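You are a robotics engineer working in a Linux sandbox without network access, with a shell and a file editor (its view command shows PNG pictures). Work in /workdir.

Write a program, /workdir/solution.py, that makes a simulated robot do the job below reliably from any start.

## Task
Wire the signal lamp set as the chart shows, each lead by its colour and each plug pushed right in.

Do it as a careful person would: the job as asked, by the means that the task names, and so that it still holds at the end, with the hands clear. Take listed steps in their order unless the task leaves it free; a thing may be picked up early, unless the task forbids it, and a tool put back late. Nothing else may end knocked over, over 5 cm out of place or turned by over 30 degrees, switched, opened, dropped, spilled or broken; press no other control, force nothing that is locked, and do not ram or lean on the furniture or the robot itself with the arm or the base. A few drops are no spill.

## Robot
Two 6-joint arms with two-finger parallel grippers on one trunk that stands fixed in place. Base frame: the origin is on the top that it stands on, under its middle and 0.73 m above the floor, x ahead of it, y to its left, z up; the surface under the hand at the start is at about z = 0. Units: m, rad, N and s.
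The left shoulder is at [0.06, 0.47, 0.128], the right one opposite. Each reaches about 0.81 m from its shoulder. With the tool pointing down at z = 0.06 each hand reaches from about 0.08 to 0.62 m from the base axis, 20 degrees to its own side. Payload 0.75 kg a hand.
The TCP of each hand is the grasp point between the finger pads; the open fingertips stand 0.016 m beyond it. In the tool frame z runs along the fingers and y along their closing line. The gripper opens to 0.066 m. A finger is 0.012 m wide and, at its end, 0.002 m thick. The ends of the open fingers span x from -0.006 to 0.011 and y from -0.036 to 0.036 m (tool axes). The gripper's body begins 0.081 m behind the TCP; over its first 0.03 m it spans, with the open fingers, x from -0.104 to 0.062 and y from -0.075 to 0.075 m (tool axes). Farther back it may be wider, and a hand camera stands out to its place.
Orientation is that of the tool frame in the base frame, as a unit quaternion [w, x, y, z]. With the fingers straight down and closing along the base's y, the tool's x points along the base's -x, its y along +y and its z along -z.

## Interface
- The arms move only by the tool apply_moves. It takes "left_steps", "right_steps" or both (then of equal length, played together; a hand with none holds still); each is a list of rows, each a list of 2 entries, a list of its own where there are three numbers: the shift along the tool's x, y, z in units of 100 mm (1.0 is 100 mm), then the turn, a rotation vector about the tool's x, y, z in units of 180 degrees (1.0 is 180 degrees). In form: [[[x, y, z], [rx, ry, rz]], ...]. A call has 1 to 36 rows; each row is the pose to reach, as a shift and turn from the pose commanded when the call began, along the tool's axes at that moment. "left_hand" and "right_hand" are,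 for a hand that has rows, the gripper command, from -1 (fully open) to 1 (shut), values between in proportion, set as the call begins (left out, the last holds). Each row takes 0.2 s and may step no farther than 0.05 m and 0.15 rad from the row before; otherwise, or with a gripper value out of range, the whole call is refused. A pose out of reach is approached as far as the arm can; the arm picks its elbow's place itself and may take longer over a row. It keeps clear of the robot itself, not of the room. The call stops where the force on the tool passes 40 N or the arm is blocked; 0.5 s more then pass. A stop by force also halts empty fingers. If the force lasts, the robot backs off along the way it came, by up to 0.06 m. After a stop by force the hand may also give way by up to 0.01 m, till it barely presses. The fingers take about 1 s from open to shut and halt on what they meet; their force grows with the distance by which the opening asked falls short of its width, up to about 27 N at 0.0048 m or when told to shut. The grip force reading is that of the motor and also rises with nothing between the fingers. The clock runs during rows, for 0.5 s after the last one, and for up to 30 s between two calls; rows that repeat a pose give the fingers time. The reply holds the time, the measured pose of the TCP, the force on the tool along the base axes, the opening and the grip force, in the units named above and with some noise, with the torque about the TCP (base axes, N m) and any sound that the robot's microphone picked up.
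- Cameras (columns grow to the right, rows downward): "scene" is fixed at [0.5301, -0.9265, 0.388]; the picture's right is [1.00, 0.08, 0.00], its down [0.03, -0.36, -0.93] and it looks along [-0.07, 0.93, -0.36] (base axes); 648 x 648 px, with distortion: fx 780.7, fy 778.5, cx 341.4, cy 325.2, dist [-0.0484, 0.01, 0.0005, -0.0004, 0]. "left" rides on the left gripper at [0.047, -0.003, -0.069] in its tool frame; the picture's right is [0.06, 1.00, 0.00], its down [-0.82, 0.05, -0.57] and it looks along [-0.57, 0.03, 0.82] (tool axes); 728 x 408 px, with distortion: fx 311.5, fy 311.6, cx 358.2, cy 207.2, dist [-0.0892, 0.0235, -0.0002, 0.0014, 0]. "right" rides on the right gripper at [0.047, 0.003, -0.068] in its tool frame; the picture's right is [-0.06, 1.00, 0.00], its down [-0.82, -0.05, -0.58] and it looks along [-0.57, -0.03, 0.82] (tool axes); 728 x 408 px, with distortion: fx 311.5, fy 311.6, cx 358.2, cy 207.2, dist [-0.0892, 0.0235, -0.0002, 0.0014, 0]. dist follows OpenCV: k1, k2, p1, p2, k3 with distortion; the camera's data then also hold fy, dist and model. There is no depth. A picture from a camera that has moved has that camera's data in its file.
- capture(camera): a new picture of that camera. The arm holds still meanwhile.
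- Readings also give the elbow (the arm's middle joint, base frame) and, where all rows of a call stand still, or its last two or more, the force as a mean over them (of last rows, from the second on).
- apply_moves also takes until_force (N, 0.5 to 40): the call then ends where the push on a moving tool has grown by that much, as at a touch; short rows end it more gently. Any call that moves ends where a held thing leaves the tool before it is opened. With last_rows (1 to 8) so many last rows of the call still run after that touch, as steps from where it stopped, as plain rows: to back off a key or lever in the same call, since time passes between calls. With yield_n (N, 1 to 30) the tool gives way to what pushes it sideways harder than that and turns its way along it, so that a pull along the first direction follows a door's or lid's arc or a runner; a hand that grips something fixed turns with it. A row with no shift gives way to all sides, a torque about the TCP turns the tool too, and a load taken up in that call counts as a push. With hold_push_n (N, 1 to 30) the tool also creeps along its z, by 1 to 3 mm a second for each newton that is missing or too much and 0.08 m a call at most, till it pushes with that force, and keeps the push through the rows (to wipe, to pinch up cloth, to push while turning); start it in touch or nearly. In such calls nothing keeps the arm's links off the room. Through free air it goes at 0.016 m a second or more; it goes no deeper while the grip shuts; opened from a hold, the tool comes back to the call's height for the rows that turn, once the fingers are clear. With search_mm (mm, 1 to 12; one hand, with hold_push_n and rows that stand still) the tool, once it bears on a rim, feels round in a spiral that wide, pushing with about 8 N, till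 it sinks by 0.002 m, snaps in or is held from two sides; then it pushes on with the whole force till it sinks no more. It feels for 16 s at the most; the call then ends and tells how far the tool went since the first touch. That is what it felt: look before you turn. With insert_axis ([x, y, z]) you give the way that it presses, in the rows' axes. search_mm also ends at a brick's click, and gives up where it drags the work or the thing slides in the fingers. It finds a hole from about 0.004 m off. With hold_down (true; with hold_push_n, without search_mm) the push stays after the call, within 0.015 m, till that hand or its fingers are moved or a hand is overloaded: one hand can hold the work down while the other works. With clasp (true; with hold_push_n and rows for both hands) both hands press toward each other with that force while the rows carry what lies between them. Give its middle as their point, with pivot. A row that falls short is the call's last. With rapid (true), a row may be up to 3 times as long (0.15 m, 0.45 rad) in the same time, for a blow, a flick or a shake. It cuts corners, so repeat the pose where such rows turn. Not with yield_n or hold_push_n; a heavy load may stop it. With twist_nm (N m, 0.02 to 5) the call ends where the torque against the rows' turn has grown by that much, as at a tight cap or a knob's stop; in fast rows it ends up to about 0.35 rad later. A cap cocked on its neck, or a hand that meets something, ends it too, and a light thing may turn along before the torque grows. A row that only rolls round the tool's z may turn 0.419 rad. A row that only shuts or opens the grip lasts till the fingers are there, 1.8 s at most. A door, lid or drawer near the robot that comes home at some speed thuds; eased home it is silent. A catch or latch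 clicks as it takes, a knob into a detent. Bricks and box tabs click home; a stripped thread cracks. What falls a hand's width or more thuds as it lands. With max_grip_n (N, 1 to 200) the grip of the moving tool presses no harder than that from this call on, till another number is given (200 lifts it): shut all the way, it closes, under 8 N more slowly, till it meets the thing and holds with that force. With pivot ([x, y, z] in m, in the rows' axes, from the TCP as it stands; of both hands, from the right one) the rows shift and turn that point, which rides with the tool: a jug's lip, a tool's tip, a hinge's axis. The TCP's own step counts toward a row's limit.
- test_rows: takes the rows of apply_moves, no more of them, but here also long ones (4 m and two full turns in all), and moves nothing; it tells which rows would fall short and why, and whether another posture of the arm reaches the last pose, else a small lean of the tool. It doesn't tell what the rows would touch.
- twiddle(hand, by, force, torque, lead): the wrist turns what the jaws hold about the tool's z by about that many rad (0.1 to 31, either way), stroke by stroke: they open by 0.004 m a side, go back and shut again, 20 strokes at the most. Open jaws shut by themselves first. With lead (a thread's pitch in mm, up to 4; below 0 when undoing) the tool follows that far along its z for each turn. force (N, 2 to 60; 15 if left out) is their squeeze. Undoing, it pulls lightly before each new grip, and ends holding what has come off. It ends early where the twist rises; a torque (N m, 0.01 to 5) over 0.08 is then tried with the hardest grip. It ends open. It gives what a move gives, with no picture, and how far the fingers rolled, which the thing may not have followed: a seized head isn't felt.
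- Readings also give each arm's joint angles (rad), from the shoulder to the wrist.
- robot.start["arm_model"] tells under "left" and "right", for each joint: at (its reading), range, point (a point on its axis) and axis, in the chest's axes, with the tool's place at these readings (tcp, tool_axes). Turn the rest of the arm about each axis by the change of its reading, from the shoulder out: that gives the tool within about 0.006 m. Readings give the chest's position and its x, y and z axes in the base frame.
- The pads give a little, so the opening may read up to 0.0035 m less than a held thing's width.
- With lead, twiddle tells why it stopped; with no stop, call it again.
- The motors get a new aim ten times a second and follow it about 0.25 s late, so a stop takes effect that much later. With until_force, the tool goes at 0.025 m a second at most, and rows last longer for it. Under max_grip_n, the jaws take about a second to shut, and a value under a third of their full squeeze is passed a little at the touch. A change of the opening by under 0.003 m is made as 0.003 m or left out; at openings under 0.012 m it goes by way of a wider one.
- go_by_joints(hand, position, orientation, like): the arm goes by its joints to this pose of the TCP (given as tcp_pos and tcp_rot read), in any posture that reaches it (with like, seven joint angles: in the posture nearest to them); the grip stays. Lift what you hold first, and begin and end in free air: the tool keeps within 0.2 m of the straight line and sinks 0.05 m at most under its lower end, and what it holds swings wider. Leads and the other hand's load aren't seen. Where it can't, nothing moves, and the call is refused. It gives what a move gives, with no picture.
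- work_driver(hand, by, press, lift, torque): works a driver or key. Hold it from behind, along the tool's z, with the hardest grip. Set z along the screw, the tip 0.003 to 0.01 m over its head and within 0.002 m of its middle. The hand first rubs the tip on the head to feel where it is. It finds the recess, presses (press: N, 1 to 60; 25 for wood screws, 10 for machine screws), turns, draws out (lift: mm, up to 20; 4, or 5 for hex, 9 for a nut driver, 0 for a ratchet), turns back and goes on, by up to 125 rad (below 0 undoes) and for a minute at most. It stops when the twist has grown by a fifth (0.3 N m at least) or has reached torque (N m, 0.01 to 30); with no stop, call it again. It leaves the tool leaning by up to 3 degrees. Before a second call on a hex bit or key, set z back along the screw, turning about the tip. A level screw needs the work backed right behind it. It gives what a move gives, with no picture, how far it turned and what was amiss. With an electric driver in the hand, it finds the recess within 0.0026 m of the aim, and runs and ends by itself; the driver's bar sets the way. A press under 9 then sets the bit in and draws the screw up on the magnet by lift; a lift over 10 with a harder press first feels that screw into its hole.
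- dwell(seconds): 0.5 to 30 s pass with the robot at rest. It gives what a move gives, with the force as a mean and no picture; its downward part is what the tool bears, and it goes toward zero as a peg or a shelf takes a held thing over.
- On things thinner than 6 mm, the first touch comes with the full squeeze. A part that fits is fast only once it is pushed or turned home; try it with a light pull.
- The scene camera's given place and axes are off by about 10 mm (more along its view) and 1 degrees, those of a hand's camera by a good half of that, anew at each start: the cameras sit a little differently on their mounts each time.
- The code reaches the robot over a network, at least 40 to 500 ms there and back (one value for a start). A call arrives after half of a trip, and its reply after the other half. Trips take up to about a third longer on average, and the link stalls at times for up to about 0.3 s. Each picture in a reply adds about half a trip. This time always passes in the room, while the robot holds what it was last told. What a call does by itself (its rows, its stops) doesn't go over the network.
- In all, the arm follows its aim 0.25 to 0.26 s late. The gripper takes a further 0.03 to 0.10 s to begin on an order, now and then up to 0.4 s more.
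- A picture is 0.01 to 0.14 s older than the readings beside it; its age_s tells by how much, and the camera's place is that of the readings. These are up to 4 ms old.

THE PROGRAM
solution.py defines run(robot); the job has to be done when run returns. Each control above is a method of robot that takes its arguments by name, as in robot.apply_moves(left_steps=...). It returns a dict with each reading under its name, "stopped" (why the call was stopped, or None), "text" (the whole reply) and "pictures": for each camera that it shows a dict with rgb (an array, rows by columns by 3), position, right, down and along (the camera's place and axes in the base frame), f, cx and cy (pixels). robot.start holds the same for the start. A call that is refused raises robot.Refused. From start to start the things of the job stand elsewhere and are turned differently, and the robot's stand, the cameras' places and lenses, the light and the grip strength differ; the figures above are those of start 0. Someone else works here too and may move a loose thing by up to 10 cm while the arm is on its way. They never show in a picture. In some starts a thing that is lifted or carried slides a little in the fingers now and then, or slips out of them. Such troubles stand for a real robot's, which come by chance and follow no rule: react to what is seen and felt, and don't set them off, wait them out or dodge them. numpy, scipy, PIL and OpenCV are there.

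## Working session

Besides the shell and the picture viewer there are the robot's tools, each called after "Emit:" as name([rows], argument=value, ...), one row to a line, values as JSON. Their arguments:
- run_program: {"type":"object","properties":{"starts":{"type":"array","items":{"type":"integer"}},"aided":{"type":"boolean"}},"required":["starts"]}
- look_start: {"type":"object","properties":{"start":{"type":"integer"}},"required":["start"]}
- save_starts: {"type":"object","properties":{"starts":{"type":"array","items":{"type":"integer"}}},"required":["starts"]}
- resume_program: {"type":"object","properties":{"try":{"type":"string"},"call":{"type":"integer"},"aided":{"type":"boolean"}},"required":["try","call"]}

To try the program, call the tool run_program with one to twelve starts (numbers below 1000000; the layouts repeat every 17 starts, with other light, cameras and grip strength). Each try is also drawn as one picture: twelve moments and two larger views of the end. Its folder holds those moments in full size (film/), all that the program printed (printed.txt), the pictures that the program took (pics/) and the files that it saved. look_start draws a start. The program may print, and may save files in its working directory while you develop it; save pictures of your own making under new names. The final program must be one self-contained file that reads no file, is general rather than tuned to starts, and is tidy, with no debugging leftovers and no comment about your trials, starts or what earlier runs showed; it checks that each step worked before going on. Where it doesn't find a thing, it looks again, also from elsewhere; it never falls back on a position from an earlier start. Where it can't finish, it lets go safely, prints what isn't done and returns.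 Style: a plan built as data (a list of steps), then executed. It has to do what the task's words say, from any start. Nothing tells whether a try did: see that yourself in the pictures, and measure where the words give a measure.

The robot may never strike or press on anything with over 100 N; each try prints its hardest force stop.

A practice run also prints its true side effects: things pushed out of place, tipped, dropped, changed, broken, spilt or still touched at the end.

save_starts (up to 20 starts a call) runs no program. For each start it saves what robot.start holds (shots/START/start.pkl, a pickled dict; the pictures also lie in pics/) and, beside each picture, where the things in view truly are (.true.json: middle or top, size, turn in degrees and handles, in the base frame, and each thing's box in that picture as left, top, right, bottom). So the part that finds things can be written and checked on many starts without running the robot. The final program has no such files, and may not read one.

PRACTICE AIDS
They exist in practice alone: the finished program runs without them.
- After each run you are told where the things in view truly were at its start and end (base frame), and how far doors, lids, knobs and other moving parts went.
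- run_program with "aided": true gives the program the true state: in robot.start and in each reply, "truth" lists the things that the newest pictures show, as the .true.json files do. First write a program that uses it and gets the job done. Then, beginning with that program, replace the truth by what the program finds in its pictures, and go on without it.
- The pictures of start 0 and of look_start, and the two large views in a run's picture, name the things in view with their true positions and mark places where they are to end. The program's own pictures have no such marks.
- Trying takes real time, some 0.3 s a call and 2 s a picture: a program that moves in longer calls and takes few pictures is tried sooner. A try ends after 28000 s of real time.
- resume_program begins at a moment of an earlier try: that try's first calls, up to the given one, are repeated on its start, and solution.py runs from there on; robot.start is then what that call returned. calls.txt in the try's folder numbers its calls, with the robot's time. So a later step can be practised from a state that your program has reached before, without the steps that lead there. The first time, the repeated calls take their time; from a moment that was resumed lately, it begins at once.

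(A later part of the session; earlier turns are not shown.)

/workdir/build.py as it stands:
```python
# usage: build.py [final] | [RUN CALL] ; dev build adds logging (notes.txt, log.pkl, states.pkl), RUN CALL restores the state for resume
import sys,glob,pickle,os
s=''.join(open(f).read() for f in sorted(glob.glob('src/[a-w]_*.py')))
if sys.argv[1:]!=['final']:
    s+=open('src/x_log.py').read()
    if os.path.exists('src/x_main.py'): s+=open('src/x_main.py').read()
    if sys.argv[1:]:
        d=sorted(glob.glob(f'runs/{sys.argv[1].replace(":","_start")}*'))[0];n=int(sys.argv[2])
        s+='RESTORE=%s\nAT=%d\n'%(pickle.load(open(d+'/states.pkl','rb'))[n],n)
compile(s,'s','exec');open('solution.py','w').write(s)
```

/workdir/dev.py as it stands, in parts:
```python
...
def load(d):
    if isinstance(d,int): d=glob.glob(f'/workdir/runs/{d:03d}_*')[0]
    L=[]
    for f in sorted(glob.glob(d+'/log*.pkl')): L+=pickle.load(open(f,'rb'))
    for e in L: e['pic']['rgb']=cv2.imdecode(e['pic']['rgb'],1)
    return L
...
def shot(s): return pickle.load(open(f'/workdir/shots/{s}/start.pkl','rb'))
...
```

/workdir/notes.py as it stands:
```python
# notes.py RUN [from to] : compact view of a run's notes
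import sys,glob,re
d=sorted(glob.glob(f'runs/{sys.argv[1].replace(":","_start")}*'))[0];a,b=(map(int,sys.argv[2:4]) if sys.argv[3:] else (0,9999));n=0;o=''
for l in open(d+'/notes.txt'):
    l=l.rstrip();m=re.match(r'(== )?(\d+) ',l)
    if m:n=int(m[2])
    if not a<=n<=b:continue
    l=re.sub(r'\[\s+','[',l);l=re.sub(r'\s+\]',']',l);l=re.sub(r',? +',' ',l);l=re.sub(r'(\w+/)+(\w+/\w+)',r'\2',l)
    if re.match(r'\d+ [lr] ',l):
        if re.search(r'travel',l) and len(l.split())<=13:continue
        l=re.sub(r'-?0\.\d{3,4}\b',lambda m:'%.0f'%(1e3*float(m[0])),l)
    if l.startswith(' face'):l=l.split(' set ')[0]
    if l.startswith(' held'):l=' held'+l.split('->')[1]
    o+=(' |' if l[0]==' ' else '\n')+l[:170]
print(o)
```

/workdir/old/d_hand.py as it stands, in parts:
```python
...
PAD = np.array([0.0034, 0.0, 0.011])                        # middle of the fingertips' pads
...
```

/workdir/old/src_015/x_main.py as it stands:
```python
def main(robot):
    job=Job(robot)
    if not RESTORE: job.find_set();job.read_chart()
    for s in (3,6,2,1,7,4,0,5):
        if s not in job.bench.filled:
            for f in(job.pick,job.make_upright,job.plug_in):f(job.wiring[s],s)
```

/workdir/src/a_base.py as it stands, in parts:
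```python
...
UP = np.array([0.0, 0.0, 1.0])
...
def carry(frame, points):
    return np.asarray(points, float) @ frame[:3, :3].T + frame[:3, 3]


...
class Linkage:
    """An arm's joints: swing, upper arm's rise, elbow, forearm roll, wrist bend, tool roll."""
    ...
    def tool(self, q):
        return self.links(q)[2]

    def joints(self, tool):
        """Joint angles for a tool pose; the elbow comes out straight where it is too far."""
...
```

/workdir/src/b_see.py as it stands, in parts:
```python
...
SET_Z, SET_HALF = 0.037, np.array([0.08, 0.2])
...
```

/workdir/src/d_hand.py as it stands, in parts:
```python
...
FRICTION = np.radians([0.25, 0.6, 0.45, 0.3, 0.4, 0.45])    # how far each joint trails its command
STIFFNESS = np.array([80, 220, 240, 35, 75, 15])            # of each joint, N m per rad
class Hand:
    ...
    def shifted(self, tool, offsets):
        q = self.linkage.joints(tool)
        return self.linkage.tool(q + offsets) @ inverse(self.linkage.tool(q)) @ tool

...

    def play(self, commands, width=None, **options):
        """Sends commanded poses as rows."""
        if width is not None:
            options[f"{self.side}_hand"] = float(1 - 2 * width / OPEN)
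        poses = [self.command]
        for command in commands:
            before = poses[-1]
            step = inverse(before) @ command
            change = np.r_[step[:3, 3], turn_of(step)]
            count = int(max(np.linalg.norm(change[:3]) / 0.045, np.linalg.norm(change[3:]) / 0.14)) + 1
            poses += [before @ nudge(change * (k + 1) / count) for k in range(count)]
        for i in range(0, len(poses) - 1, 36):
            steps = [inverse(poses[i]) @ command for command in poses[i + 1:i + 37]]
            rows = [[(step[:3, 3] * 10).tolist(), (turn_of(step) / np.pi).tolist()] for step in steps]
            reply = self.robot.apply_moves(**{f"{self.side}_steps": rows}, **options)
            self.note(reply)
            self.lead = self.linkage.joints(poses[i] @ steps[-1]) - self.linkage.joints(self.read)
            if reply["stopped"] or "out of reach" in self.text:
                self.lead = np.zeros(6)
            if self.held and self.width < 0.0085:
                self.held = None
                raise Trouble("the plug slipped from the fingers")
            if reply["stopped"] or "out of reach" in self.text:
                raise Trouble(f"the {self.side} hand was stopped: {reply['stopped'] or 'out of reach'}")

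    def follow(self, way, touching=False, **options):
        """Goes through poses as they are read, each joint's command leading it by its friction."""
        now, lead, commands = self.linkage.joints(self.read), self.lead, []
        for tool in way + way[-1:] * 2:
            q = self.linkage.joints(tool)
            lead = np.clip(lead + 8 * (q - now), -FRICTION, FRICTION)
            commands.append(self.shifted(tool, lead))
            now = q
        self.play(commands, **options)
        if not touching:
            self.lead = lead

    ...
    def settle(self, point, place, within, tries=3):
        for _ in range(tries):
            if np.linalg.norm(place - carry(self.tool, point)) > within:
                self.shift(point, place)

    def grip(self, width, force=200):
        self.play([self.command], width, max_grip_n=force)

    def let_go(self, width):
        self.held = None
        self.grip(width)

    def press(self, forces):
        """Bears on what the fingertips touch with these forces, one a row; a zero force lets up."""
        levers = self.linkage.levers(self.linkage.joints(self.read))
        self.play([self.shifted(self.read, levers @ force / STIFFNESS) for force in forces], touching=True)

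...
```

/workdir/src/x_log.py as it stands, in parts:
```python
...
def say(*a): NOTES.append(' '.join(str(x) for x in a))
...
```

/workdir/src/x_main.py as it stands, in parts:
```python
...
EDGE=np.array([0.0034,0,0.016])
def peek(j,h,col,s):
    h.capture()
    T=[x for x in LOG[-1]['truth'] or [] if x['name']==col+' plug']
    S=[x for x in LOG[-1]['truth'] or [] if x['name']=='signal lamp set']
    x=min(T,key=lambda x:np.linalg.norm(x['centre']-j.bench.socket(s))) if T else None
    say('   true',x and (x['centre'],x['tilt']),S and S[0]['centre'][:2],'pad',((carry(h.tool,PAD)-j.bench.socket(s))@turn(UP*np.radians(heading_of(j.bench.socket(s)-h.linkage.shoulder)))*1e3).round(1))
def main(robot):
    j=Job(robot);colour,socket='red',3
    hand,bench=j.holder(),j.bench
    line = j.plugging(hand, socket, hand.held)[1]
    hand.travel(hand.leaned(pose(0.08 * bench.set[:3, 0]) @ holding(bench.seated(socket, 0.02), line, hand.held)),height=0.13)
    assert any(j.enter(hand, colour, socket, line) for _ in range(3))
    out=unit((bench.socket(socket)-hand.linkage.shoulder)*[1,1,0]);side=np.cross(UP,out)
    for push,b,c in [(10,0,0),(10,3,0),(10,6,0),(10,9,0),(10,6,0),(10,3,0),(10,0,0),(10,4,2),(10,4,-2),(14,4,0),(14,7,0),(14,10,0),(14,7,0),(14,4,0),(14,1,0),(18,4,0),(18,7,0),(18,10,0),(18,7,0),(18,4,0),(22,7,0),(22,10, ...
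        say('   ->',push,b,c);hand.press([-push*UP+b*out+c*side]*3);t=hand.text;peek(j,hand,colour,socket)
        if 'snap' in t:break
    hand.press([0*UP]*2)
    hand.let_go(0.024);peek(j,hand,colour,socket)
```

```bash
cd /workdir && python notes.py 020 48 999 | sed 's/PIC.*peek//'
```

```text
48 PIC 3 right enter/check_grip | held 36.6@31 d-0.1 s1.00 | face 54/7 [-0.2 -0.2 0.3] | grip True err [-0.7 0. 1.1] tilt 1/2 z0.076 tip [47.3 -30.3 48.6]
49 r enter/shift 7 [444 -54 93] F [-4.5 -4.4 0.1] w 11 31 | off [-1.5 0.2 -0.6] lead [1. -1. -1.] want [-0.03 -1.31 -1.09] got [0.02 -1.22 -0.85 0.27 -0.08 -0.26]
50 r enter/shift 7 [447 -52 91] F [-3.2 -3.2 0.1] w 11 31 | off [1.1 0.5 1.1] lead [0. -1. -1.] want [0.02 -0.75 -0.59] got [0. -0.89 -1.07 -0.12 0.35 0.]
51 r enter 8 [448 -52 88] F [-5.3 -7.0 4.9] w 11 31 | off [1.7 0.4 6.] lead [0.8 -1. -1.] want [0.04 -0.94 -0.05] got [-0.02 -0.42 -0.15 -0.1 -0.03 -0.03]
52 r enter/press 16 [448 -51 88] F [-1.0 -0.8 5.1] w 11 30
53 PIC 4 right enter/check_grip | held 36.6@33 d-0.3 s0.98 | face 46/8 [-0.5 -0.2 -0.] | grip True err [-0.7 0.1 1.] tilt 3/3 z0.065 tip [52.2 -24.7 37.6]
54 r enter 5 [447 -62 107] F [4.5 6.0 -0.4] w 11 31
55 PIC 5 right enter/check_grip | held 36.7@33 d-0.3 s0.98 | face 57/17 [0.5 0. 0.6] | grip True err [-0.4 -0.2 0.8] tilt 1/0 z0.084 tip [53.6 -32.8 56.3]
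56 r enter 3 [446 -60 99] F [0.0 -1.3 1.5] w 11 31
57 PIC 6 right enter/check_grip | held 36.7@33 d-0.3 s0.98 | face 55/15 [0. -0.2 -0.5] | grip True err [0.1 -0.7 0.4] tilt 0/1 z0.077 tip [51.6 -30.2 48.9]
58 r enter/shift 7 [445 -57 94] F [-3.8 -4.1 0.8] w 11 31 | off [-0.3 -0.7 0.7] lead [1. -1. 0.9] want [0.3 -0.97 -0.55] got [0.44 -0.74 -0.29 -0.68 -0.16 0.8]
59 r enter/shift 7 [445 -54 89] F [-4.3 -5.0 0.9] w 11 31 | off [-0.3 0.3 -0.2] lead [1. -1. -1.] want [0.17 -0.88 -0.59] got [0.01 -0.92 -0.61 0.83 0.04 -0.54]
60 r enter 8 [449 -53 88] F [-6.1 -5.2 4.0] w 11 31 | off [3.1 1.3 6.3] lead [1. -1. -1.] want [-0.05 -0.95 -0.24] got [-0.14 -0.63 -0.71 -0.18 0.01 0.18]
61 r enter/press 16 [447 -53 88] F [-0.9 -0.8 4.8] w 11 31
62 PIC 7 right enter/check_grip | held 36.6@33 d-0.4 s0.98 | face 48/9 [-0.1 0.6 -0.] | grip True err [-0.6 -0.4 0.7] tilt 1/2 z0.065 tip [51.9 -24.5 37.2]
63 r enter 5 [442 -62 103] F [5.4 4.6 -0.3] w 11 32
64 PIC 8 right enter/check_grip | held 36.6@33 d-0.4 s0.98 | face 61/6 [0.2 -0.1 0.2] | grip True err [-0.5 -0.2 0.1] tilt 1/2 z0.081 tip [48.2 -34.9 52.6]
65 r enter 3 [448 -58 102] F [0.0 -1.1 0.9] w 11 31
66 PIC 9 right enter/check_grip | held 36.8@33 d-0.5 s0.96 | face 53/19 [-0.1 -0.1 -0.3] | grip True err [-0.2 -0.1 0.1] tilt 1/1 z0.08 tip [54.5 -28.3 51.6]
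67 r enter/shift 7 [445 -56 94] F [0.7 -0.4 1.1] w 11 31 | off [0.3 -0.1 0.1] lead [1. -1. 1.] want [0.41 -0.8 0.07] got [0.47 -0.78 0.14 -0.37 -0.17 0.58]
68 r enter/shift 7 [445 -54 89] F [-3.5 -4.7 0.6] w 11 31 | off [0.2 -0.6 -0.2] lead [1. -1. 1.] want [0.17 -0.68 -0.39] got [0.1 -0.68 -0.37 0.04 0.03 -0.05]
69 r enter 8 [445 -52 87] F [-6.9 -7.1 4.4] w 11 31 | off [0.6 1.7 5.4] lead [1. -1. -1.] want [0.06 -0.98 -0.3] got [0.22 -0.69 -0.8 -0.47 0.45 0.51]
70 r enter/press 16 [445 -53 84] F [0.8 0.5 1.8] w 11 30
71 PIC 10 right enter/check_grip | held 35.9@29 d1.4 s0.93 | face 37/6 [0. -0.3 -0.2] | grip True err [-0.8 -0.8 1.3] tilt 3/2 z0.062 tip [50.4 -24.7 34.9] | -> 10 0 0
72 r press 3 [444 -54 82] F [2.4 1.0 6.2] w 11 31
73  | true ([0.447 -0.048 0.06] 1) [0.401 -0.018] pad [-0.8 0.8 32.] | -> 10 3 0
74 r press 3 [444 -54 82] F [-1.3 -1.5 6.0] w 11 31
75  | true ([0.447 -0.048 0.06] 1) [0.401 -0.018] pad [-1.4 0.8 31.2] | -> 10 6 0
76 r press 3 [444 -54 82] F [-3.0 -3.4 7.3] w 11 31
77  | true ([0.447 -0.048 0.059] 1) [0.401 -0.018] pad [-1.4 0.9 31.1] | -> 10 9 0
78 r press 3 [444 -54 80] F [-3.8 -4.3 4.4] w 11 31
79  | true ([0.448 -0.048 0.058] 1) [0.401 -0.018] pad [-1. 0.6 29.5] | -> 10 6 0
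80 r press 3 [444 -53 78] F [-2.5 -1.8 5.9] w 11 31
81  | true ([0.448 -0.048 0.056] 1) [0.401 -0.018] pad [-1. 0.9 27.1] | -> 10 3 0
82 r press 3 [444 -53 77] F [-0.9 -2.1 6.4] w 11 31
83  | true ([0.448 -0.048 0.055] 1) [0.4 -0.018] pad [-0.8 0.9 26.7] | -> 10 0 0
84 r press 3 [444 -54 77] F [1.3 1.3 7.1] w 11 31
85  | true ([0.447 -0.048 0.055] 0) [0.4 -0.018] pad [-1.3 0.6 26.6] | -> 10 4 2
86 r press 3 [444 -54 77] F [0.6 -3.3 6.4] w 11 31
87  | true ([0.447 -0.048 0.055] 0) [0.4 -0.018] pad [-1.3 0.6 26.6] | -> 10 4 -2
88 r press 3 [445 -54 77] F [-1.8 0.2 8.3] w 11 31
89  | true ([0.448 -0.048 0.055] 0) [0.4 -0.018] pad [-1.3 0.1 26.4] | -> 14 4 0
90 r press 3 [445 -54 76] F [-0.7 -0.9 11.6] w 11 31
91  | true ([0.448 -0.048 0.054] 1) [0.4 -0.018] pad [-0.9 0.4 25.5] | -> 14 7 0
92 r press 3 [445 -53 76] F [-2.7 -3.1 12.6] w 11 31
93  | true ([0.448 -0.048 0.054] 1) [0.4 -0.018] pad [-0.9 0.4 25.3] | -> 14 10 0
94 r press 3 [445 -53 76] F [-4.6 -6.2 12.9] w 11 31
95  | true ([0.448 -0.048 0.054] 2) [0.4 -0.018] pad [-0. 0.3 25.3] | -> 14 7 0
96 r press 3 [446 -52 76] F [-1.3 -1.7 11.6] w 11 31
97  | true ([0.448 -0.048 0.054] 2) [0.4 -0.018] pad [0.3 0.4 25.2] | -> 14 4 0
98 r press 3 [446 -52 76] F [-0.9 -2.6 12.7] w 11 31
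99  | true ([0.448 -0.048 0.054] 2) [0.4 -0.018] pad [0.2 0.4 25.2] | -> 14 1 0
100 r press 3 [446 -52 76] F [-0.3 -1.3 12.4] w 11 31
101  | true ([0.448 -0.048 0.054] 3) [0.4 -0.018] pad [0.3 0.4 25.1] | -> 18 4 0
102 r press 3 [446 -52 76] F [0.0 -1.8 16.7] w 11 31
103  | true ([0.448 -0.048 0.054] 3) [0.4 -0.018] pad [0.4 0.4 25.] | -> 18 7 0
104 r press 3 [446 -52 76] F [-3.7 -5.7 16.1] w 11 30
105  | true ([0.448 -0.048 0.054] 3) [0.4 -0.018] pad [0.2 0.5 24.7] | -> 18 10 0
106 r press 3 [446 -52 76] F [-5.6 -6.4 16.2] w 11 31
107  | true ([0.448 -0.048 0.054] 3) [0.4 -0.018] pad [0.3 0.5 24.7] | -> 18 7 0
108 r press 3 [446 -52 76] F [-3.1 -4.6 16.5] w 11 31
109  | true ([0.448 -0.048 0.054] 3) [0.4 -0.018] pad [0.4 0.5 24.6] | -> 18 4 0
110 r press 3 [446 -52 76] F [-3.5 -2.4 16.6] w 11 31
111  | true ([0.448 -0.048 0.054] 3) [0.4 -0.018] pad [0.3 0.5 24.6] | -> 22 7 0
112 r press 3 [446 -52 75] F [-4.3 -4.8 19.6] w 11 32
113  | true ([0.448 -0.048 0.054] 3) [0.4 -0.018] pad [0.3 0.4 24.4] | -> 22 10 0
114 r press 3 [446 -52 75] F [-5.8 -5.4 20.2] w 11 31
115  | true ([0.448 -0.048 0.054] 3) [0.4 -0.018] pad [0.4 0.4 24.3] | -> 22 5 0
116 r press 3 [446 -52 75] F [-1.5 -1.5 19.1] w 11 31
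117  | true ([0.448 -0.048 0.053] 2) [0.4 -0.018] pad [-0.1 0.2 23.5]
118 r press 3 [445 -52 75] F [0.9 0.8 -4.5] w 11 31
119 r let_go/grip 1 [444 -53 75] F [-3.6 -3.7 -1.4] w 24 0
120  | true ([0.448 -0.048 0.053] 2) [0.4 -0.018] pad [-2.1 0.4 23.8]
```

```bash
cd /workdir
python - <<'E'
s=open('src/x_main.py').read()
s=s[:s.index("    line = j.plugging")]+'''    centre=carry(hand.tool,PAD)
    for push in (10,12,14,14,16,16,18,18,20,20,22,22,24,24):
        levers=hand.linkage.levers(hand.linkage.joints(hand.read))
        off=(centre-carry(hand.tool,PAD))*[1,1,0]-0.001*UP
        change=np.r_[off@np.linalg.inv(levers[:3]),0,0,0]
        change+=np.clip(4*change,-FRICTION,FRICTION)
        say('   ->',push);hand.play([hand.shifted(hand.read,change-levers@UP*push/STIFFNESS)]*3);t=hand.text;peek(j,hand,colour,socket)
        if 'snap' in t:break
    hand.press([0*UP]*2)
    hand.let_go(0.024);peek(j,hand,colour,socket)
'''
open('src/x_main.py','w').write(s)
s=open('src/d_hand.py').read()
print('touching' in s[s.index('def play'):s.index('def follow')])
E
grep -n "touching" src/d_hand.py; python build.py 020:1 89
```

```text
False
89:    def follow(self, way, touching=False, **options):
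98:        if not touching:
155:        self.play([self.shifted(self.read, levers @ force / STIFFNESS) for force in forces], touching=True)
```

Emit:
resume_program(try="020_start1", call=89, aided=true)

```text
start 1: the program ran to its end; ended at 223 s after 23 calls; force stops 0; side effects: sg red lead is still touched; picture: runs/021_start1/film.png
truly, at the start (base frame, m): red lead middle [0.382, -0.283, 0.012]; red plug middle [0.493, -0.322, 0.015], turned 84.0 degrees; red plug middle [0.499, -0.267, 0.015], turned 84.0 degrees; yellow lead middle [0.468, 0.352, 0.012]; yellow plug middle [0.579, 0.312, 0.015], turned 84.0 degrees; yellow plug middle [0.585, 0.368, 0.015], turned 84.0 degrees; blue lead middle [0.395, -0.395, 0.012]; blue plug middle [0.507, -0.434, 0.015], turned 84.0 degrees; blue plug middle [0.512, -0.379, 0.015], turned 84.0 degrees; black lead middle [0.432, 0.245, 0.012]; black plug middle [0.543, 0.205, 0.015], turned 84.0 degrees; black plug middle [0.549, 0.261, 0.015], turned 84.0 degrees; signal lamp set middle [0.401, -0.018, 0.049], turned 84.0 degrees; wiring chart middle [0.158, -0.084, 0.133], turned 86.0 degrees; signal project board middle [0.485, -0.027, 0.005], turned 84.0 degrees
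truly, at the end (base frame, m): red lead middle [0.435, -0.139, 0.048]; red plug middle [0.506, -0.308, 0.016], turned 12.0 degrees; red plug middle [0.447, -0.049, 0.049], turned -33.0 degrees; yellow lead middle [0.468, 0.352, 0.012]; yellow plug middle [0.579, 0.312, 0.015], turned 84.0 degrees; yellow plug middle [0.585, 0.368, 0.015], turned 84.0 degrees; blue lead middle [0.395, -0.395, 0.012]; blue plug middle [0.507, -0.434, 0.015], turned 84.0 degrees; blue plug middle [0.512, -0.379, 0.015], turned 84.0 degrees; black lead middle [0.432, 0.245, 0.012]; black plug middle [0.543, 0.205, 0.015], turned 84.0 degrees; black plug middle [0.549, 0.261, 0.015], turned 84.0 degrees; signal lamp set middle [0.4, -0.018, 0.049], turned 84.0 degrees; signal project board middle [0.485, -0.027, 0.005], turned 84.0 degrees; wiring chart middle [0.158, -0.084, 0.133], turned 86.0 degrees
home set() filled 0 pics 12
```

```bash
cd /workdir && python notes.py 021 48 999 | sed 's/PIC.*peek//'
```

```text
90 PIC 0 left __init__/__init__
91 PIC 1 right __init__/__init__ | -> 10
92 r 3 [445 -53 76] F [-0.4 -0.8 10.3] w 11 31
93  | true ([0.448 -0.048 0.054] 1) [0.4 -0.018] pad [-0.8 0.4 25.7] | -> 12
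94 r 3 [444 -54 76] F [0.4 0.3 11.8] w 11 31
95  | true ([0.448 -0.048 0.054] 0) [0.4 -0.018] pad [-1.3 0.3 25.2] | -> 14
96 r 3 [445 -53 75] F [-0.7 -1.6 15.7] w 11 31
97  | true ([0.448 -0.048 0.053] 1) [0.4 -0.018] pad [-1. 0.1 24.5] | -> 14
98 r 3 [445 -53 75] F [-0.6 -0.4 14.6] w 11 31
99  | true ([0.448 -0.048 0.053] 1) [0.4 -0.018] pad [-0.9 0.2 24.5] | -> 16
100 r 3 [444 -54 75] F [-1.1 -0.4 16.3] w 11 31
101  | true ([0.447 -0.049 0.053] 1) [0.4 -0.018] pad [-1.7 0.1 24.1] | -> 16
102 r 3 [445 -54 75] F [-2.2 -3.4 17.5] w 11 32
103  | true ([0.448 -0.049 0.053] 1) [0.4 -0.018] pad [-1.5 0. 23.9] | -> 18
104 r 3 [445 -53 75] F [-0.8 -3.3 20.3] w 11 31
105  | true ([0.448 -0.048 0.053] 1) [0.4 -0.018] pad [-1.2 0. 23.6] | -> 18
106 r 3 [445 -53 74] F [-0.9 -2.2 18.2] w 11 31
107  | true ([0.448 -0.048 0.052] 1) [0.4 -0.018] pad [-1.3 0. 23.5] | -> 20
108 r 3 [444 -54 70] F [-1.0 -2.0 18.8] w 11 31 heard: snap
109  | true ([0.447 -0.049 0.049] 1) [0.4 -0.018] pad [-2. 0.1 19.4]
110 r press 3 [444 -54 71] F [0.5 -0.1 -2.9] w 11 31
111 r let_go/grip 1 [444 -55 70] F [-1.8 -1.9 -0.4] w 24 0
112  | true ([0.447 -0.049 0.049] 1) [0.4 -0.018] pad [-4. -0.7 19.]
```

```bash
cd /workdir
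python - <<'E'
s=open('src/x_main.py').read()
s=s[:s.index("    centre=carry")]+'''    def shove(pt,centre,push):
        levers=hand.linkage.levers(hand.linkage.joints(hand.read),pt)
        off=(centre-carry(hand.tool,pt))*[1,1,0]-0.001*UP
        change=np.r_[off@np.linalg.inv(levers[:3]),0,0,0]
        change+=np.clip(4*change,-FRICTION,FRICTION)
        say('   ->',push);hand.play([hand.shifted(hand.read,change-levers@UP*push/STIFFNESS)]*3);t=hand.text;peek(j,hand,colour,socket)
        return 'snap' in t
    centre=carry(hand.tool,PAD)
    hand.press([0*UP]*2);hand.let_go(0.018)
    hand.settle(EDGE,centre+0.0145*UP,0.001,tries=3);peek(j,hand,colour,socket)
    hand.grip(0);peek(j,hand,colour,socket)
    for push in (8,12,15,18,20,22,24,27,30,33):
        shove(EDGE,centre,push)
        if carry(hand.tool,EDGE)[2]<SET_Z+0.027:break
    hand.press([0*UP]*2);hand.let_go(0.018)
    hand.settle(PAD,centre-0.003*UP,0.001,tries=3)
    hand.grip(0);peek(j,hand,colour,socket);z=hand.tool[2,3]
    for push in (12,18,22,24,26,28,30,32):
        shove(PAD,centre,push)
        if hand.tool[2,3]<z-0.005:break
    hand.press([0*UP]*2)
    hand.let_go(0.024);peek(j,hand,colour,socket)
'''
open('src/x_main.py','w').write(s)
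E
python build.py 020:1 89
```

```text
(no output)
```

Emit:
resume_program(try="020_start1", call=89, aided=true)

```text
start 1: the program ran to its end; ended at 258 s after 47 calls; force stops 0; side effects: sg red lead is still touched; picture: runs/022_start1/film.png
truly, at the start (base frame, m): red lead middle [0.382, -0.283, 0.012]; red plug middle [0.493, -0.322, 0.015], turned 84.0 degrees; red plug middle [0.499, -0.267, 0.015], turned 84.0 degrees; yellow lead middle [0.468, 0.352, 0.012]; yellow plug middle [0.579, 0.312, 0.015], turned 84.0 degrees; yellow plug middle [0.585, 0.368, 0.015], turned 84.0 degrees; blue lead middle [0.395, -0.395, 0.012]; blue plug middle [0.507, -0.434, 0.015], turned 84.0 degrees; blue plug middle [0.512, -0.379, 0.015], turned 84.0 degrees; black lead middle [0.432, 0.245, 0.012]; black plug middle [0.543, 0.205, 0.015], turned 84.0 degrees; black plug middle [0.549, 0.261, 0.015], turned 84.0 degrees; signal lamp set middle [0.401, -0.018, 0.049], turned 84.0 degrees; wiring chart middle [0.158, -0.084, 0.133], turned 86.0 degrees; signal project board middle [0.485, -0.027, 0.005], turned 84.0 degrees
truly, at the end (base frame, m): red lead middle [0.435, -0.139, 0.048]; red plug middle [0.506, -0.307, 0.016], turned 12.0 degrees; red plug middle [0.447, -0.048, 0.049], turned -33.0 degrees; yellow lead middle [0.468, 0.352, 0.012]; yellow plug middle [0.579, 0.312, 0.015], turned 84.0 degrees; yellow plug middle [0.585, 0.368, 0.015], turned 84.0 degrees; blue lead middle [0.395, -0.395, 0.012]; blue plug middle [0.507, -0.434, 0.015], turned 84.0 degrees; blue plug middle [0.512, -0.379, 0.015], turned 84.0 degrees; black lead middle [0.432, 0.245, 0.012]; black plug middle [0.543, 0.205, 0.015],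 turned 84.0 degrees; black plug middle [0.549, 0.261, 0.015], turned 84.0 degrees; signal lamp set middle [0.4, -0.018, 0.049], turned 84.0 degrees; signal project board middle [0.485, -0.027, 0.005], turned 84.0 degrees; wiring chart middle [0.158, -0.084, 0.133], turned 86.0 degrees
home set() filled 0 pics 20
```

```bash
cd /workdir && python notes.py 022 48 999 | sed 's/PIC.*peek//'
```

```text
90 PIC 0 left __init__/__init__
91 PIC 1 right __init__/__init__
92 r press 2 [445 -54 77] F [0.3 0.5 -2.2] w 11 31
93 r let_go/grip 1 [444 -55 76] F [0.0 -1.2 -1.7] w 18 0
94 r settle/shift 7 [445 -53 95] F [-0.1 -0.9 -3.4] w 18 0 | off [-0.2 0.4 -1.7] lead [0.8 -0.1 -0.3] want [0.09 1.98 -0.04] got [0.11 1.66 -0.35 0.05 0.27 0.14]
95 r settle/shift 7 [446 -52 98] F [4.0 3.9 -2.1] w 18 0 | off [0.5 1.6 2.] lead [1. 1. -1.] want [-0.04 0.22 0.07] got [0.02 0.23 -0.2 0.06 -0.03 0.07]
96 r settle/shift 7 [444 -55 95] F [5.3 4.4 -0.9] w 18 0 | off [-1.6 -1.3 -1.1] lead [-0.2 1. 0.3] want [-0.08 0.01 0.31] got [-0.08 0.21 0.81 0.13 -0.13 -0.41]
97  | true ([0.447 -0.048 0.055] 2) [0.4 -0.018] pad [-2.2 0.6 44.6]
98 r grip 1 [444 -55 95] F [2.5 2.8 0.7] w 5 31
99  | true ([0.448 -0.048 0.055] 1) [0.4 -0.018] pad [-2.5 0. 44.4] | -> 8
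100 r shove 3 [445 -54 95] F [-4.4 -3.9 9.1] w 5 30
101  | true ([0.448 -0.048 0.055] 2) [0.4 -0.018] pad [-0.7 0.2 43.8] | -> 12
102 r shove 3 [445 -53 94] F [-3.1 -4.4 12.6] w 5 31
103  | true ([0.448 -0.047 0.054] 3) [0.4 -0.018] pad [-0.4 0.3 43.5] | -> 15
104 r shove 3 [445 -53 93] F [-1.8 -3.0 16.2] w 5 31
105  | true ([0.448 -0.048 0.053] 2) [0.4 -0.018] pad [-0.7 0.4 42.2] | -> 18
106 r shove 3 [445 -53 93] F [-3.0 -2.9 18.4] w 5 31
107  | true ([0.448 -0.048 0.053] 3) [0.4 -0.018] pad [-0.7 0.4 42.] | -> 20
108 r shove 3 [445 -53 93] F [-4.9 -3.6 20.3] w 5 31
109  | true ([0.448 -0.048 0.053] 2) [0.4 -0.018] pad [-0.6 0.5 41.7] | -> 22
110 r shove 3 [443 -54 88] F [-3.0 -2.8 19.8] w 5 31 heard: snap
111  | true ([0.448 -0.048 0.049] 0) [0.4 -0.018] pad [-2.5 0.5 36.8] | -> 24
112 r shove 3 [444 -54 88] F [-6.0 -6.0 25.0] w 5 31
113  | true ([0.448 -0.048 0.049] 0) [0.4 -0.018] pad [-2.4 0.4 36.7] | -> 27
114 r shove 3 [444 -53 88] F [-6.6 -7.1 27.8] w 5 31
115  | true ([0.448 -0.048 0.049] 0) [0.4 -0.018] pad [-2.3 0.5 36.6] | -> 30
116 r shove 3 [444 -54 88] F [-5.8 -5.3 30.2] w 5 31
117  | true ([0.448 -0.048 0.049] 0) [0.4 -0.018] pad [-2.6 0.2 36.6] | -> 33
118 r shove 3 [443 -54 85] F [-5.9 -5.2 31.4] w 6 31
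119  | true ([0.448 -0.048 0.049] 0) [0.4 -0.018] pad [-2.9 0.2 34.1]
120 r press 3 [443 -54 86] F [-1.1 -2.2 -1.2] w 6 31
121 r let_go/grip 1 [444 -54 86] F [-0.1 0.2 0.7] w 18 0
122 r settle/shift 7 [446 -52 77] F [-4.3 -5.3 0.6] w 18 0 | off [0.9 0.1 2.2] lead [0.4 0. 0.7] want [0.05 -1.63 -0.7] got [0.05 -1.37 -0.53 -0.2 -0.45 0.05]
123 r settle/shift 7 [445 -52 74] F [2.2 2.3 1.0] w 18 0 | off [0. 0.4 -0.6] lead [1. -1. -1.] want [0.06 -0.15 0.11] got [0.01 -0.36 -0.18 0.27 0.28 -0.09]
124 r grip 1 [445 -52 74] F [-1.6 -1.7 1.9] w 11 31
125  | true ([0.448 -0.048 0.049] 0) [0.4 -0.018] pad [-1.2 0.4 22.8] | -> 12
126 r shove 3 [444 -52 74] F [0.2 0.5 13.8] w 11 30
127  | true ([0.448 -0.048 0.049] 0) [0.4 -0.018] pad [-1.2 0.5 22.5] | -> 18
128 r shove 3 [444 -52 73] F [-1.2 0.5 17.8] w 11 31
129  | true ([0.448 -0.048 0.049] 0) [0.4 -0.018] pad [-1.2 0.5 22.4] | -> 22
130 r shove 3 [444 -52 73] F [0.4 1.8 19.6] w 11 31
131  | true ([0.447 -0.049 0.049] 0) [0.4 -0.018] pad [-1.3 0.5 22.2] | -> 24
132 r shove 3 [443 -54 68] F [1.3 2.4 21.6] w 11 31
133  | true ([0.447 -0.049 0.049] 1) [0.4 -0.018] pad [-3.5 -0. 16.9]
134 r press 3 [443 -54 68] F [1.4 1.1 1.6] w 11 31
135 r let_go/grip 1 [443 -54 68] F [1.9 1.8 0.5] w 24 0
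136  | true ([0.447 -0.048 0.049] 1) [0.4 -0.018] pad [-3.8 -0.3 17.3]
```

```bash
cd /workdir
cat > t1.py <<'E'
from dev import *
M=pickle.load(open('runs/020_start1/moves.pkl','rb'));S=shot(1)
L=Linkage(S['arm_model']['right'],np.array(S['chest position']))
for m in M[:27]:
    r=m['reply'];print(m['n'],m['tag'][-8:],np.degrees(r['right_joint angles']).round(2),np.array(r['right_tcp_pos'])*1e3,r['right_ft_force'],r['right_wrist_torque'])
Q=np.array([m['reply']['right_joint angles'] for m in M if 96<=m['n']<=114]);print(np.degrees(Q.std(0)))
Q=np.array([m['reply']['right_tcp_rot'] for m in M if 96<=m['n']<=114]);print(2*np.degrees(Q.std(0)))
Q=np.array([m['reply']['right_tcp_pos'] for m in M if 96<=m['n']<=114]);print(Q.std(0)*1e3)
P=[e for e in pickle.load(open('runs/020_start1/log.pkl','rb')) if 96<=e['n']<=115]
print(np.degrees(np.array([e['pic']['along'] for e in P])-P[0]['pic']['along']).T, P[0]['pic'].keys(),P[0]['pic']['along'])
E
python t1.py
```

```text
44 travel [ 39.08  35.18   0.    67.21  10.71  45.49 -16.9 ] [525.6 -57.6 107.3] [0.3, 0.9, 2.1] [-0.06, 0.1, -0.01]
45 enter [44.81 23.49  0.   87.78  6.82 36.33 -8.82] [448.1 -64.6 102.2] [5.3, 4.8, -0.4] [-0.03, 0.08, 0.07]
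47 enter [45.61 24.29  0.   86.97  7.22 37.18 -8.31] [442.4 -57.5  99.2] [-5.3, -4.6, -1.1] [0.03, -0.1, -0.02]
49 er/shift [45.61 25.5   0.   86.12  7.51 37.13 -8.59] [444.5 -54.3  93.1] [-4.5, -4.4, 0.1] [-0.1, 0.06, -0.02]
50 er/shift [45.61 26.41  0.   85.03  7.39 37.47 -8.59] [447.1 -51.8  90.8] [-3.2, -3.2, 0.1] [-0.05, 0.05, 0.04]
51 enter [45.61 26.81  0.   84.91  7.28 37.41 -8.59] [447.8 -51.7  87.7] [-5.3, -7.0, 4.9] [-0.18, 0.17, 0.07]
52 er/press [45.72 26.81  0.   85.03  6.99 37.01 -8.88] [448.2 -51.4  88.1] [-1.0, -0.8, 5.1] [0.08, -0.08, 0.01]
54 enter [ 44.98  22.57   0.    89.32   7.62  33.69 -10.2 ] [447.2 -61.9 107.2] [4.5, 6.0, -0.4] [-0.02, 0.03, 0.02]
56 enter [45.21 23.32  0.   89.61  8.02 32.72 -9.51] [446.  -59.7  99.4] [0.0, -1.3, 1.5] [0.0, -0.05, 0.06]
58 er/shift [45.72 24.12  0.   89.32  7.28 32.49 -8.59] [444.8 -56.7  94.2] [-3.8, -4.1, 0.8] [-0.05, 0.05, 0.03]
59 er/shift [45.72 24.98  0.   88.58  8.08 32.72 -9.11] [445.3 -53.8  89.4] [-4.3, -5.0, 0.9] [-0.09, 0.09, 0.01]
60 enter [45.49 25.61  0.   88.01  8.02 32.6  -9.11] [448.7 -52.8  87.9] [-6.1, -5.2, 4.0] [-0.07, -0.03, -0.01]
61 er/press [45.72 25.61  0.   87.72  7.22 33.29 -8.88] [447.3 -52.6  87.7] [-0.9, -0.8, 4.8] [0.18, -0.14, 0.01]
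63 enter [ 45.21  22.57   0.    89.5    8.08  34.49 -10.89] [442.4 -62.4 103.3] [5.4, 4.6, -0.3] [-0.05, 0.08, -0.02]
65 enter [45.38 23.09  0.   89.78  6.99 31.51 -8.82] [448.1 -58.2 101.9] [0.0, -1.1, 0.9] [-0.03, -0.02, 0.04]
67 er/shift [45.89 24.01  0.   89.9   6.59 31.23 -8.19] [444.8 -56.   93.5] [0.7, -0.4, 1.1] [0.03, 0.02, -0.02]
68 er/shift [46.01 24.58  0.   89.5   6.59 31.4  -8.19] [444.9 -54.3  89.2] [-3.5, -4.7, 0.6] [-0.1, 0.01, -0.06]
69 enter [46.18 25.32  0.   88.69  6.19 31.8  -7.79] [445.3 -51.7  86.8] [-6.9, -7.1, 4.4] [-0.07, 0.04, 0.02]
70 er/press [46.12 25.5   0.   88.58  6.3  32.6  -8.08] [444.7 -53.4  84.3] [0.8, 0.5, 1.8] [0.18, -0.11, 0.02]
72 press [46.12 25.61  0.   88.58  6.47 32.77 -8.48] [444.  -53.5  82.5] [2.4, 1.0, 6.2] [0.16, -0.2, 0.0]
74 press [46.01 25.73  0.   88.58  6.82 32.89 -8.88] [443.7 -53.9  81.8] [-1.3, -1.5, 6.0] [0.15, -0.18, -0.04]
76 press [46.01 25.78  0.   88.41  6.99 33.12 -9.4 ] [443.7 -53.8  81.7] [-3.0, -3.4, 7.3] [0.0, -0.07, -0.05]
78 press [45.89 26.13  0.   88.18  7.22 33.29 -9.91] [444.2 -53.6  80.1] [-3.8, -4.3, 4.4] [0.03, -0.15, -0.03]
80 press [ 45.89  26.41   0.    88.12   7.39  33.4  -10.31] [444.1 -53.4  77.8] [-2.5, -1.8, 5.9] [0.07, -0.16, -0.07]
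82 press [ 45.89  26.53   0.    87.78   7.39  33.69 -10.49] [444.2 -53.2  77.4] [-0.9, -2.1, 6.4] [0.13, -0.12, -0.05]
84 press [ 45.78  26.53   0.    87.78   7.51  33.92 -10.71] [444.1 -53.8  77.3] [1.3, 1.3, 7.1] [0.13, -0.22, -0.06]
86 press [ 45.78  26.59   0.    87.61   7.79  34.21 -11.12] [444.2 -53.7  77.3] [0.6, -3.3, 6.4] [0.06, -0.29, -0.03]
[0.1118 0.4051 0.     0.9097 0.3676 1.3242 0.5333]
[0.7671 0.3506 0.0344 0.0561]
[0.1345 0.2458 0.23  ]
[[ 0.     -0.1203 -0.2005 -0.2922 -0.4927 -0.7792 -0.8881 -1.1574 -1.3636 -1.7131]
 [ 0.      0.0344  0.0401  0.0344 -0.0286  0.0286  0.0401  0.0745  0.0802  0.1432]
 [ 0.     -0.0974 -0.2177 -0.3323 -0.7334 -1.0141 -1.1402 -1.4324 -1.6788 -2.0225]] dict_keys(['position', 'right', 'down', 'along', 'f', 'cx', 'cy', 'fy', 'dist', 'model', 'age_s', 'rgb']) [ 0.5717  0.7151 -0.4024]
```

```bash
cd /workdir
python notes.py 018:1 136 760 | grep -E "^(==|!!)" | tr '\n' ';' | cut -c1-3500; echo; python notes.py 018:1 218 300 | cut -c1-200
```

```text
!! the right hand was stopped: stopped in row 5 (right hand): the arm was blocked; the commanded pose is now the measured one;== 158 pick red 3;== 158 make_upright red 3;== 167 plug_in red 3;!! the right hand was stopped: stopped in row 6 (right hand): the force on the tool passed its limit at 40 N (the readings are from after the stop); the commanded pose is;== 189 pick red 6;== 203 make_upright red 6;== 215 plug_in red 6;== 235 pick black 2;== 248 make_upright black 2;== 257 plug_in black 2;== 278 pick black 1;!! the black plug is not where it was seen;== 294 pick black 1;!! the black plug is not where it was seen;== 322 pick black 1;!! no hand can take the black plug where it lies;== 353 pick black 1;!! no hand can take the black plug where it lies;== 378 pick yellow 4;== 391 make_upright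 yellow 4;== 409 plug_in yellow 4;!! the plug slipped from the fingers;== 433 pick yellow 4;== 445 make_upright yellow 4;== 454 plug_in yellow 4;!! the left hand was stopped: stopped in row 4 (left hand): the force on the tool passed its limit at 40 N (the readings are from after the stop); the commanded pose is n;== 467 pick yellow 4;== 467 make_upright yellow 4;== 467 plug_in yellow 4;!! the left hand was stopped: stopped in row 7 (left hand): the force on the tool passed its limit at 40 N (the readings are from after the stop); the commanded pose is n;== 489 pick yellow 4;== 489 make_upright yellow 4;== 489 plug_in yellow 4;!! the left hand was stopped: stopped in row 2 (left hand): the force on the tool passed its limit at 45 N (the readings are from after the stop); the commanded pose is n;== 503 pick yellow 7;== 516 make_upright yellow 7;== 526 plug_in yellow 7;== 574 pick blue 0;== 587 make_upright blue 0;== 596 plug_in blue 0;!! the plug slipped from the fingers;== 620 pick blue 0;== 633 make_upright blue 0;== 642 plug_in blue 0;!! the right hand was stopped: stopped in row 5 (right hand): the force on the tool passed its limit at 40 N (the readings are from after the stop); the commanded pose is;== 664 pick blue 0;== 664 make_upright blue 0;== 664 plug_in blue 0;!! the right hand was stopped: stopped in row 3 (right hand): the force on the tool passed its limit at 40 N (the readings are from after the stop); the commanded pose is;== 686 pick blue 0;== 686 make_upright blue 0;== 695 plug_in blue 0;!! the right hand was stopped: stopped in row 4 (right hand): the force on the tool passed its limit at 40 N (the readings are from after the stop); the commanded pose is;== 709 pick blue 5;== 721 make_upright blue 5;== 735 plug_in blue 5;


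218 PIC 58 left enter/check_grip | held 39.7@29 d-0.8 s0.75 | face 54/1 [-1.9 0. 0.4] | grip True err [1.3 -0.2 0.6] tilt 1/1 z0.083 tip [50.8 132.2 55.1]
219 l plug_in/enter 3 [463 164 98] F [1.6 -0.2 1.7] w 11 31
220 PIC 59 left enter/check_grip | held 39.9@29 d-1.0 s0.74 | face 54/1 [-0. 0. 0.2] | grip True err [1.5 -0.5 -0.2] tilt 1/1 z0.078 tip [50.7 127.5 49.3]
221 l enter/shift 7 [461 161 91] F [-5.7 3.3 -0.7] w 11 31 | off [-1.1 -0.3 -0.3] lead [-1. -1. 1.] want [-0.3 -0.96 -0.36] got [-0.19 -1.03 -0.35 -0.46 0.29 0.45]
222 l enter/shift 7 [462 160 87] F [-3.4 2.9 -0.2] w 11 31 | off [-0.1 0.5 -0.6] lead [-1. -1. -1.] want [-0.09 -0.79 -0.56] got [-0.1 -0.61 -0.11 -0.07 -0.49 0.08]
223 l plug_in/enter 8 [463 158 85] F [-7.0 5.7 4.6] w 11 31 | off [0. -0.8 5.2] lead [-1. -1. -1.] want [-0.04 -1.07 -0.35] got [-0.13 -0.58 -0.58 0.16 0.38 -0.02]
224 l enter/press 16 [462 159 83] F [-1.3 -0.6 1.8] w 11 31
225 PIC 60 left enter/check_grip | held 39.3@25 d0.2 s0.71 | face 44/0 [-0. 0.1 0.3] | grip True err [0.8 0. 0.3] tilt 3/1 z0.063 tip [50.1 122.5 34.8]
226 l plug_in/press 16 [462 163 79] F [0.0 -0.6 6.0] w 11 31
227 l plug_in/press 16 [461 162 77] F [2.7 -2.3 11.0] w 11 31
228 l plug_in/press 16 [461 162 77] F [3.8 -3.2 15.8] w 11 31
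229 l plug_in/press 16 [461 161 74] F [4.1 -4.2 16.5] w 11 31
230 l plug_in/press 16 [461 162 70] F [3.6 -3.6 20.7] w 11 31
231 l plug_in/press 16 [461 163 62] F [5.5 -6.3 19.3] w 11 31 heard: snap
232 l plug_in/press 3 [461 163 63] F [0.2 -1.3 -0.4] w 11 31
233 l let_go/grip 1 [460 163 62] F [-1.4 -0.3 -1.3] w 24 0
234 l plug_in 5 [456 186 117] F [-0.7 1.3 -3.4] w 24 0
235 l park/travel 23 [418 422 219] F [5.4 -0.6 2.2] w 24 0
== 235 pick black 2
236 PIC 61 scene seek/scene | black [125 181 16] h-26 s0.87 | black [132 231 16] h-5 s0.86
237 l seek/travel 14 [502 207 207] F [-8.1 5.0 -4.6] w 66 0
238 PIC 62 left pick/seek | black [124 185 16] h-25 s0.84 | black [131 234 16] h-4 s0.83
239 l pick/travel 36 [529 218 0.17] F [6.7 -3.6 1.2] w 32 0
240 l pick/travel 6 [529 218 88] F [1.4 -0.1 1.9] w 32 0
241 PIC 63 left pick | black [123 184 15] h-26 s0.88
242 l pick 6 [525 216 46] F [1.6 -0.2 2.3] w 32 0
243 l settle/shift 7 [525 216 37] F [-5.6 3.5 0.6] w 32 0 | off [-0.3 0. -0.5] lead [-1. -1. 1.] want [0.06 -1.01 -0.25] got [-0.02 -1.11 -0.37 0.26 0.24 -0.39]
244 l pick 6 [526 215 25] F [-5.3 1.3 12.1] w 32 0
245 l pick/press 2 [525 216 26] F [1.4 0.8 -1.2] w 32 0
246 l pick/grip 1 [526 216 26] F [0.0 -0.9 0.1] w 11 31
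247 l pick 5 [524 216 92] F [-0.1 1.0 -3.5] w 11 30
248 PIC 64 left pick/check_grip | held 39.5@63 d1.1 s0.88 | grip False err [-0. -0.2 1.2] tilt 87/89 z0.081 tip [151. 175.5 80.7]
== 248 make_upright black 2
249 l swing/travel 36 [549 193 80] F [0.9 -0.5 2.1] w 11 31
250 l make_upright/swing 6 [546 194 53] F [1.1 -0.3 1.6] w 11 31
251 l swing/bear_down 8 [547 195 51] F [-0.3 -0.4 5.7] w 11 14
252 l swing/bear_down 6 [548 194 52] F [0.1 -0.3 7.6] w 11 14
253 l swing/bear_down 6 [550 193 54] F [-0.1 -1.1 7.4] w 11 13
254 l swing/bear_down 6 [550 192 55] F [-3.6 0.8 6.1] w 11 14
255 l swing/grip 1 [550 192 55] F [-4.3 1.4 6.8] w 11 31
256 l make_upright/swing 4 [546 193 87] F [-1.0 0.3 -3.1] w 11 31
257 PIC 65 left swing/check_grip | held 37.3@38 d0.1 s1.00 | face 46/3 [-1.3 1.1 -0.8] | grip True err [1.2 -1.2 1.3] tilt 5/4 z0.069 tip [134.9 161.1 41.9]
== 257 plug_in black 2
258 l plug_in/travel 17 [534 -44 104] F [2.6 -1.0 1.1] w 11 31
259 l plug_in/enter 10 [461 -26 98] F [6.9 -6.9 -0.4] w 11 31
260 PIC 66 left enter/check_grip | held 37.3@38 d0.1 s1.00 | face 94/2 [0.6 -0.8 0.7] | grip True err [-0.9 0.1 0.7] tilt 1/1 z0.08 tip [53.1 -60.7 52.2]
261 l plug_in/enter 3 [457 -33 98] F [-4.6 5.3 0.2] w 11 31
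262 PIC 67 left enter/check_grip | held 37.2@38 d0.2 s0.95 | face 85/4 [-0.1 -0.2 0.3] | grip True err [-1. -0.2 0.6] tilt 1/2 z0.08 tip [49.1 -68.6 52.1]
263 l enter/shift 7 [458 -35 90] F [-5.1 6.0 0.2] w 11 32 | off [0.3 0. 0.6] lead [-1. -1. -1.] want [-0.07 -1.39 -0.92] got [-0.06 -1.16 -0.48 -0.18 -0.56 0.31]
264 l enter/shift 7 [458 -37 85] F [-5.4 6.7 0.0] w 11 30 | off [0.6 0.5 -0.1] lead [-1. -1. -1.] want [-0.15 -0.7 -0.46] got [-0.12 -0.94 -1.02 0.32 0.64 -0.07]
265 l plug_in/enter 8 [458 -39 83] F [-7.5 10.4 3.0] w 11 31 | off [0.6 -1.6 6.] lead [-1. -1. -1.] want [-0.07 -0.88 -0.29] got [-0.08 -0.53 -0.6 -0.14 0.14 0.16]
266 l enter/press 16 [458 -38 79] F [-2.1 2.0 2.3] w 11 31
267 PIC 68 left enter/check_grip | held 36.7@34 d1.9 s0.95 | face 57/5 [0.1 0.3 0.2] | grip True err [-1.3 1.1 0.7] tilt 3/1 z0.061 tip [50.4 -73.6 33.2]
268 l plug_in/press 16 [458 -36 73] F [1.5 -0.8 7.0] w 11 31
269 l plug_in/press 16 [457 -36 72] F [-1.2 1.5 12.5] w 11 31
270 l plug_in/press 16 [457 -36 71] F [0.0 0.2 15.8] w 11 31
271 l plug_in/press 16 [457 -36 71] F [0.9 -2.1 21.6] w 11 31
272 l plug_in/press 16 [457 -36 71] F [6.1 -4.8 23.8] w 11 31
273 l plug_in/press 17 [457 -36 70] F [1.6 -2.9 28.9] w 11 31
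274 l plug_in/press 17 [457 -36 70] F [2.7 -3.8 29.8] w 11 31
275 l plug_in/press 3 [457 -36 70] F [-1.6 0.6 -1.3] w 11 31
276 l let_go/grip 1 [454 -38 70] F [-2.6 3.0 1.5] w 23 0
277 l plug_in 5 [440 -6 115] F [4.9 -7.1 -0.2] w 24 0
278 l park/travel 24 [418 422 220] F [5.2 -0.4 1.9] w 24 0
== 278 pick black 1
279 PIC 69 scene seek/scene | black [98 188 16] h40 s0.71
280 l seek/travel 13 [491 217 210] F [-8.3 5.6 -4.4] w 66 0
281 PIC 70 left pick/seek | face 49/3 [-1.3 1.3 -0.9] | black [99 189 16] h47 s0.66
282 l seek/travel 7 [528 262 212] F [-8.7 3.5 -3.8] w 66 0
283 PIC 71 left pick/seek | black [101 189 15] h49 s0.70
284 l seek/travel 7 [525 330 204] F [9.0 -2.7 2.5] w 66 0
285 PIC 72 left pick/seek | black [100 188 17] h55 s0.62
286 l pick/travel 35 [520 224 87] F [-1.0 0.4 0.9] w 32 0
287 PIC 73 left pick | black [-24 54 41] h-133 s0.79
!! the black plug is not where it was seen
288 l recover 4 [517 226 129] F [-1.1 0.8 -2.8] w 32 0
289 l recover/grip 1 [517 226 129] F [-0.3 -0.2 -1.7] w 66 0
290 l park/travel 33 [0.42 422 221] F [4.5 -1.0 1.1] w 66 0
291 r recover 3 [416 -414 223] F [4.4 1.4 1.0] w 40 0
292 r recover/grip 1 [415 -415 224] F [5.1 0.6 1.6] w 66 0
293 l overlook/travel 15 [0.39 158 236] F [-5.2 5.5 -3.6] w 66 0
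294 PIC 74 left recover/overlook | face 243/9 [0.4 -0. 0.]
== 294 pick black 1
295 PIC 75 scene seek/scene | black [98 187 16] h41 s0.60
296 l seek/travel 9 [492 219 212] F [-8.1 5.6 -4.5] w 66 0
297 PIC 76 left pick/seek | face 53/3 [0.2 -0.2 -0.9] | black [99 188 16] h49 s0.55
298 l seek/travel 5 [493 220 212] F [-3.0 3.1 -1.2] w 66 0
299 PIC 77 left pick/seek | face 44/3 [-0.6 0.6 0.] | black [101 191 16] h48 s0.60
300 l seek/travel 9 [525 329 203] F [7.6 -3.1 2.4] w 66 0
```

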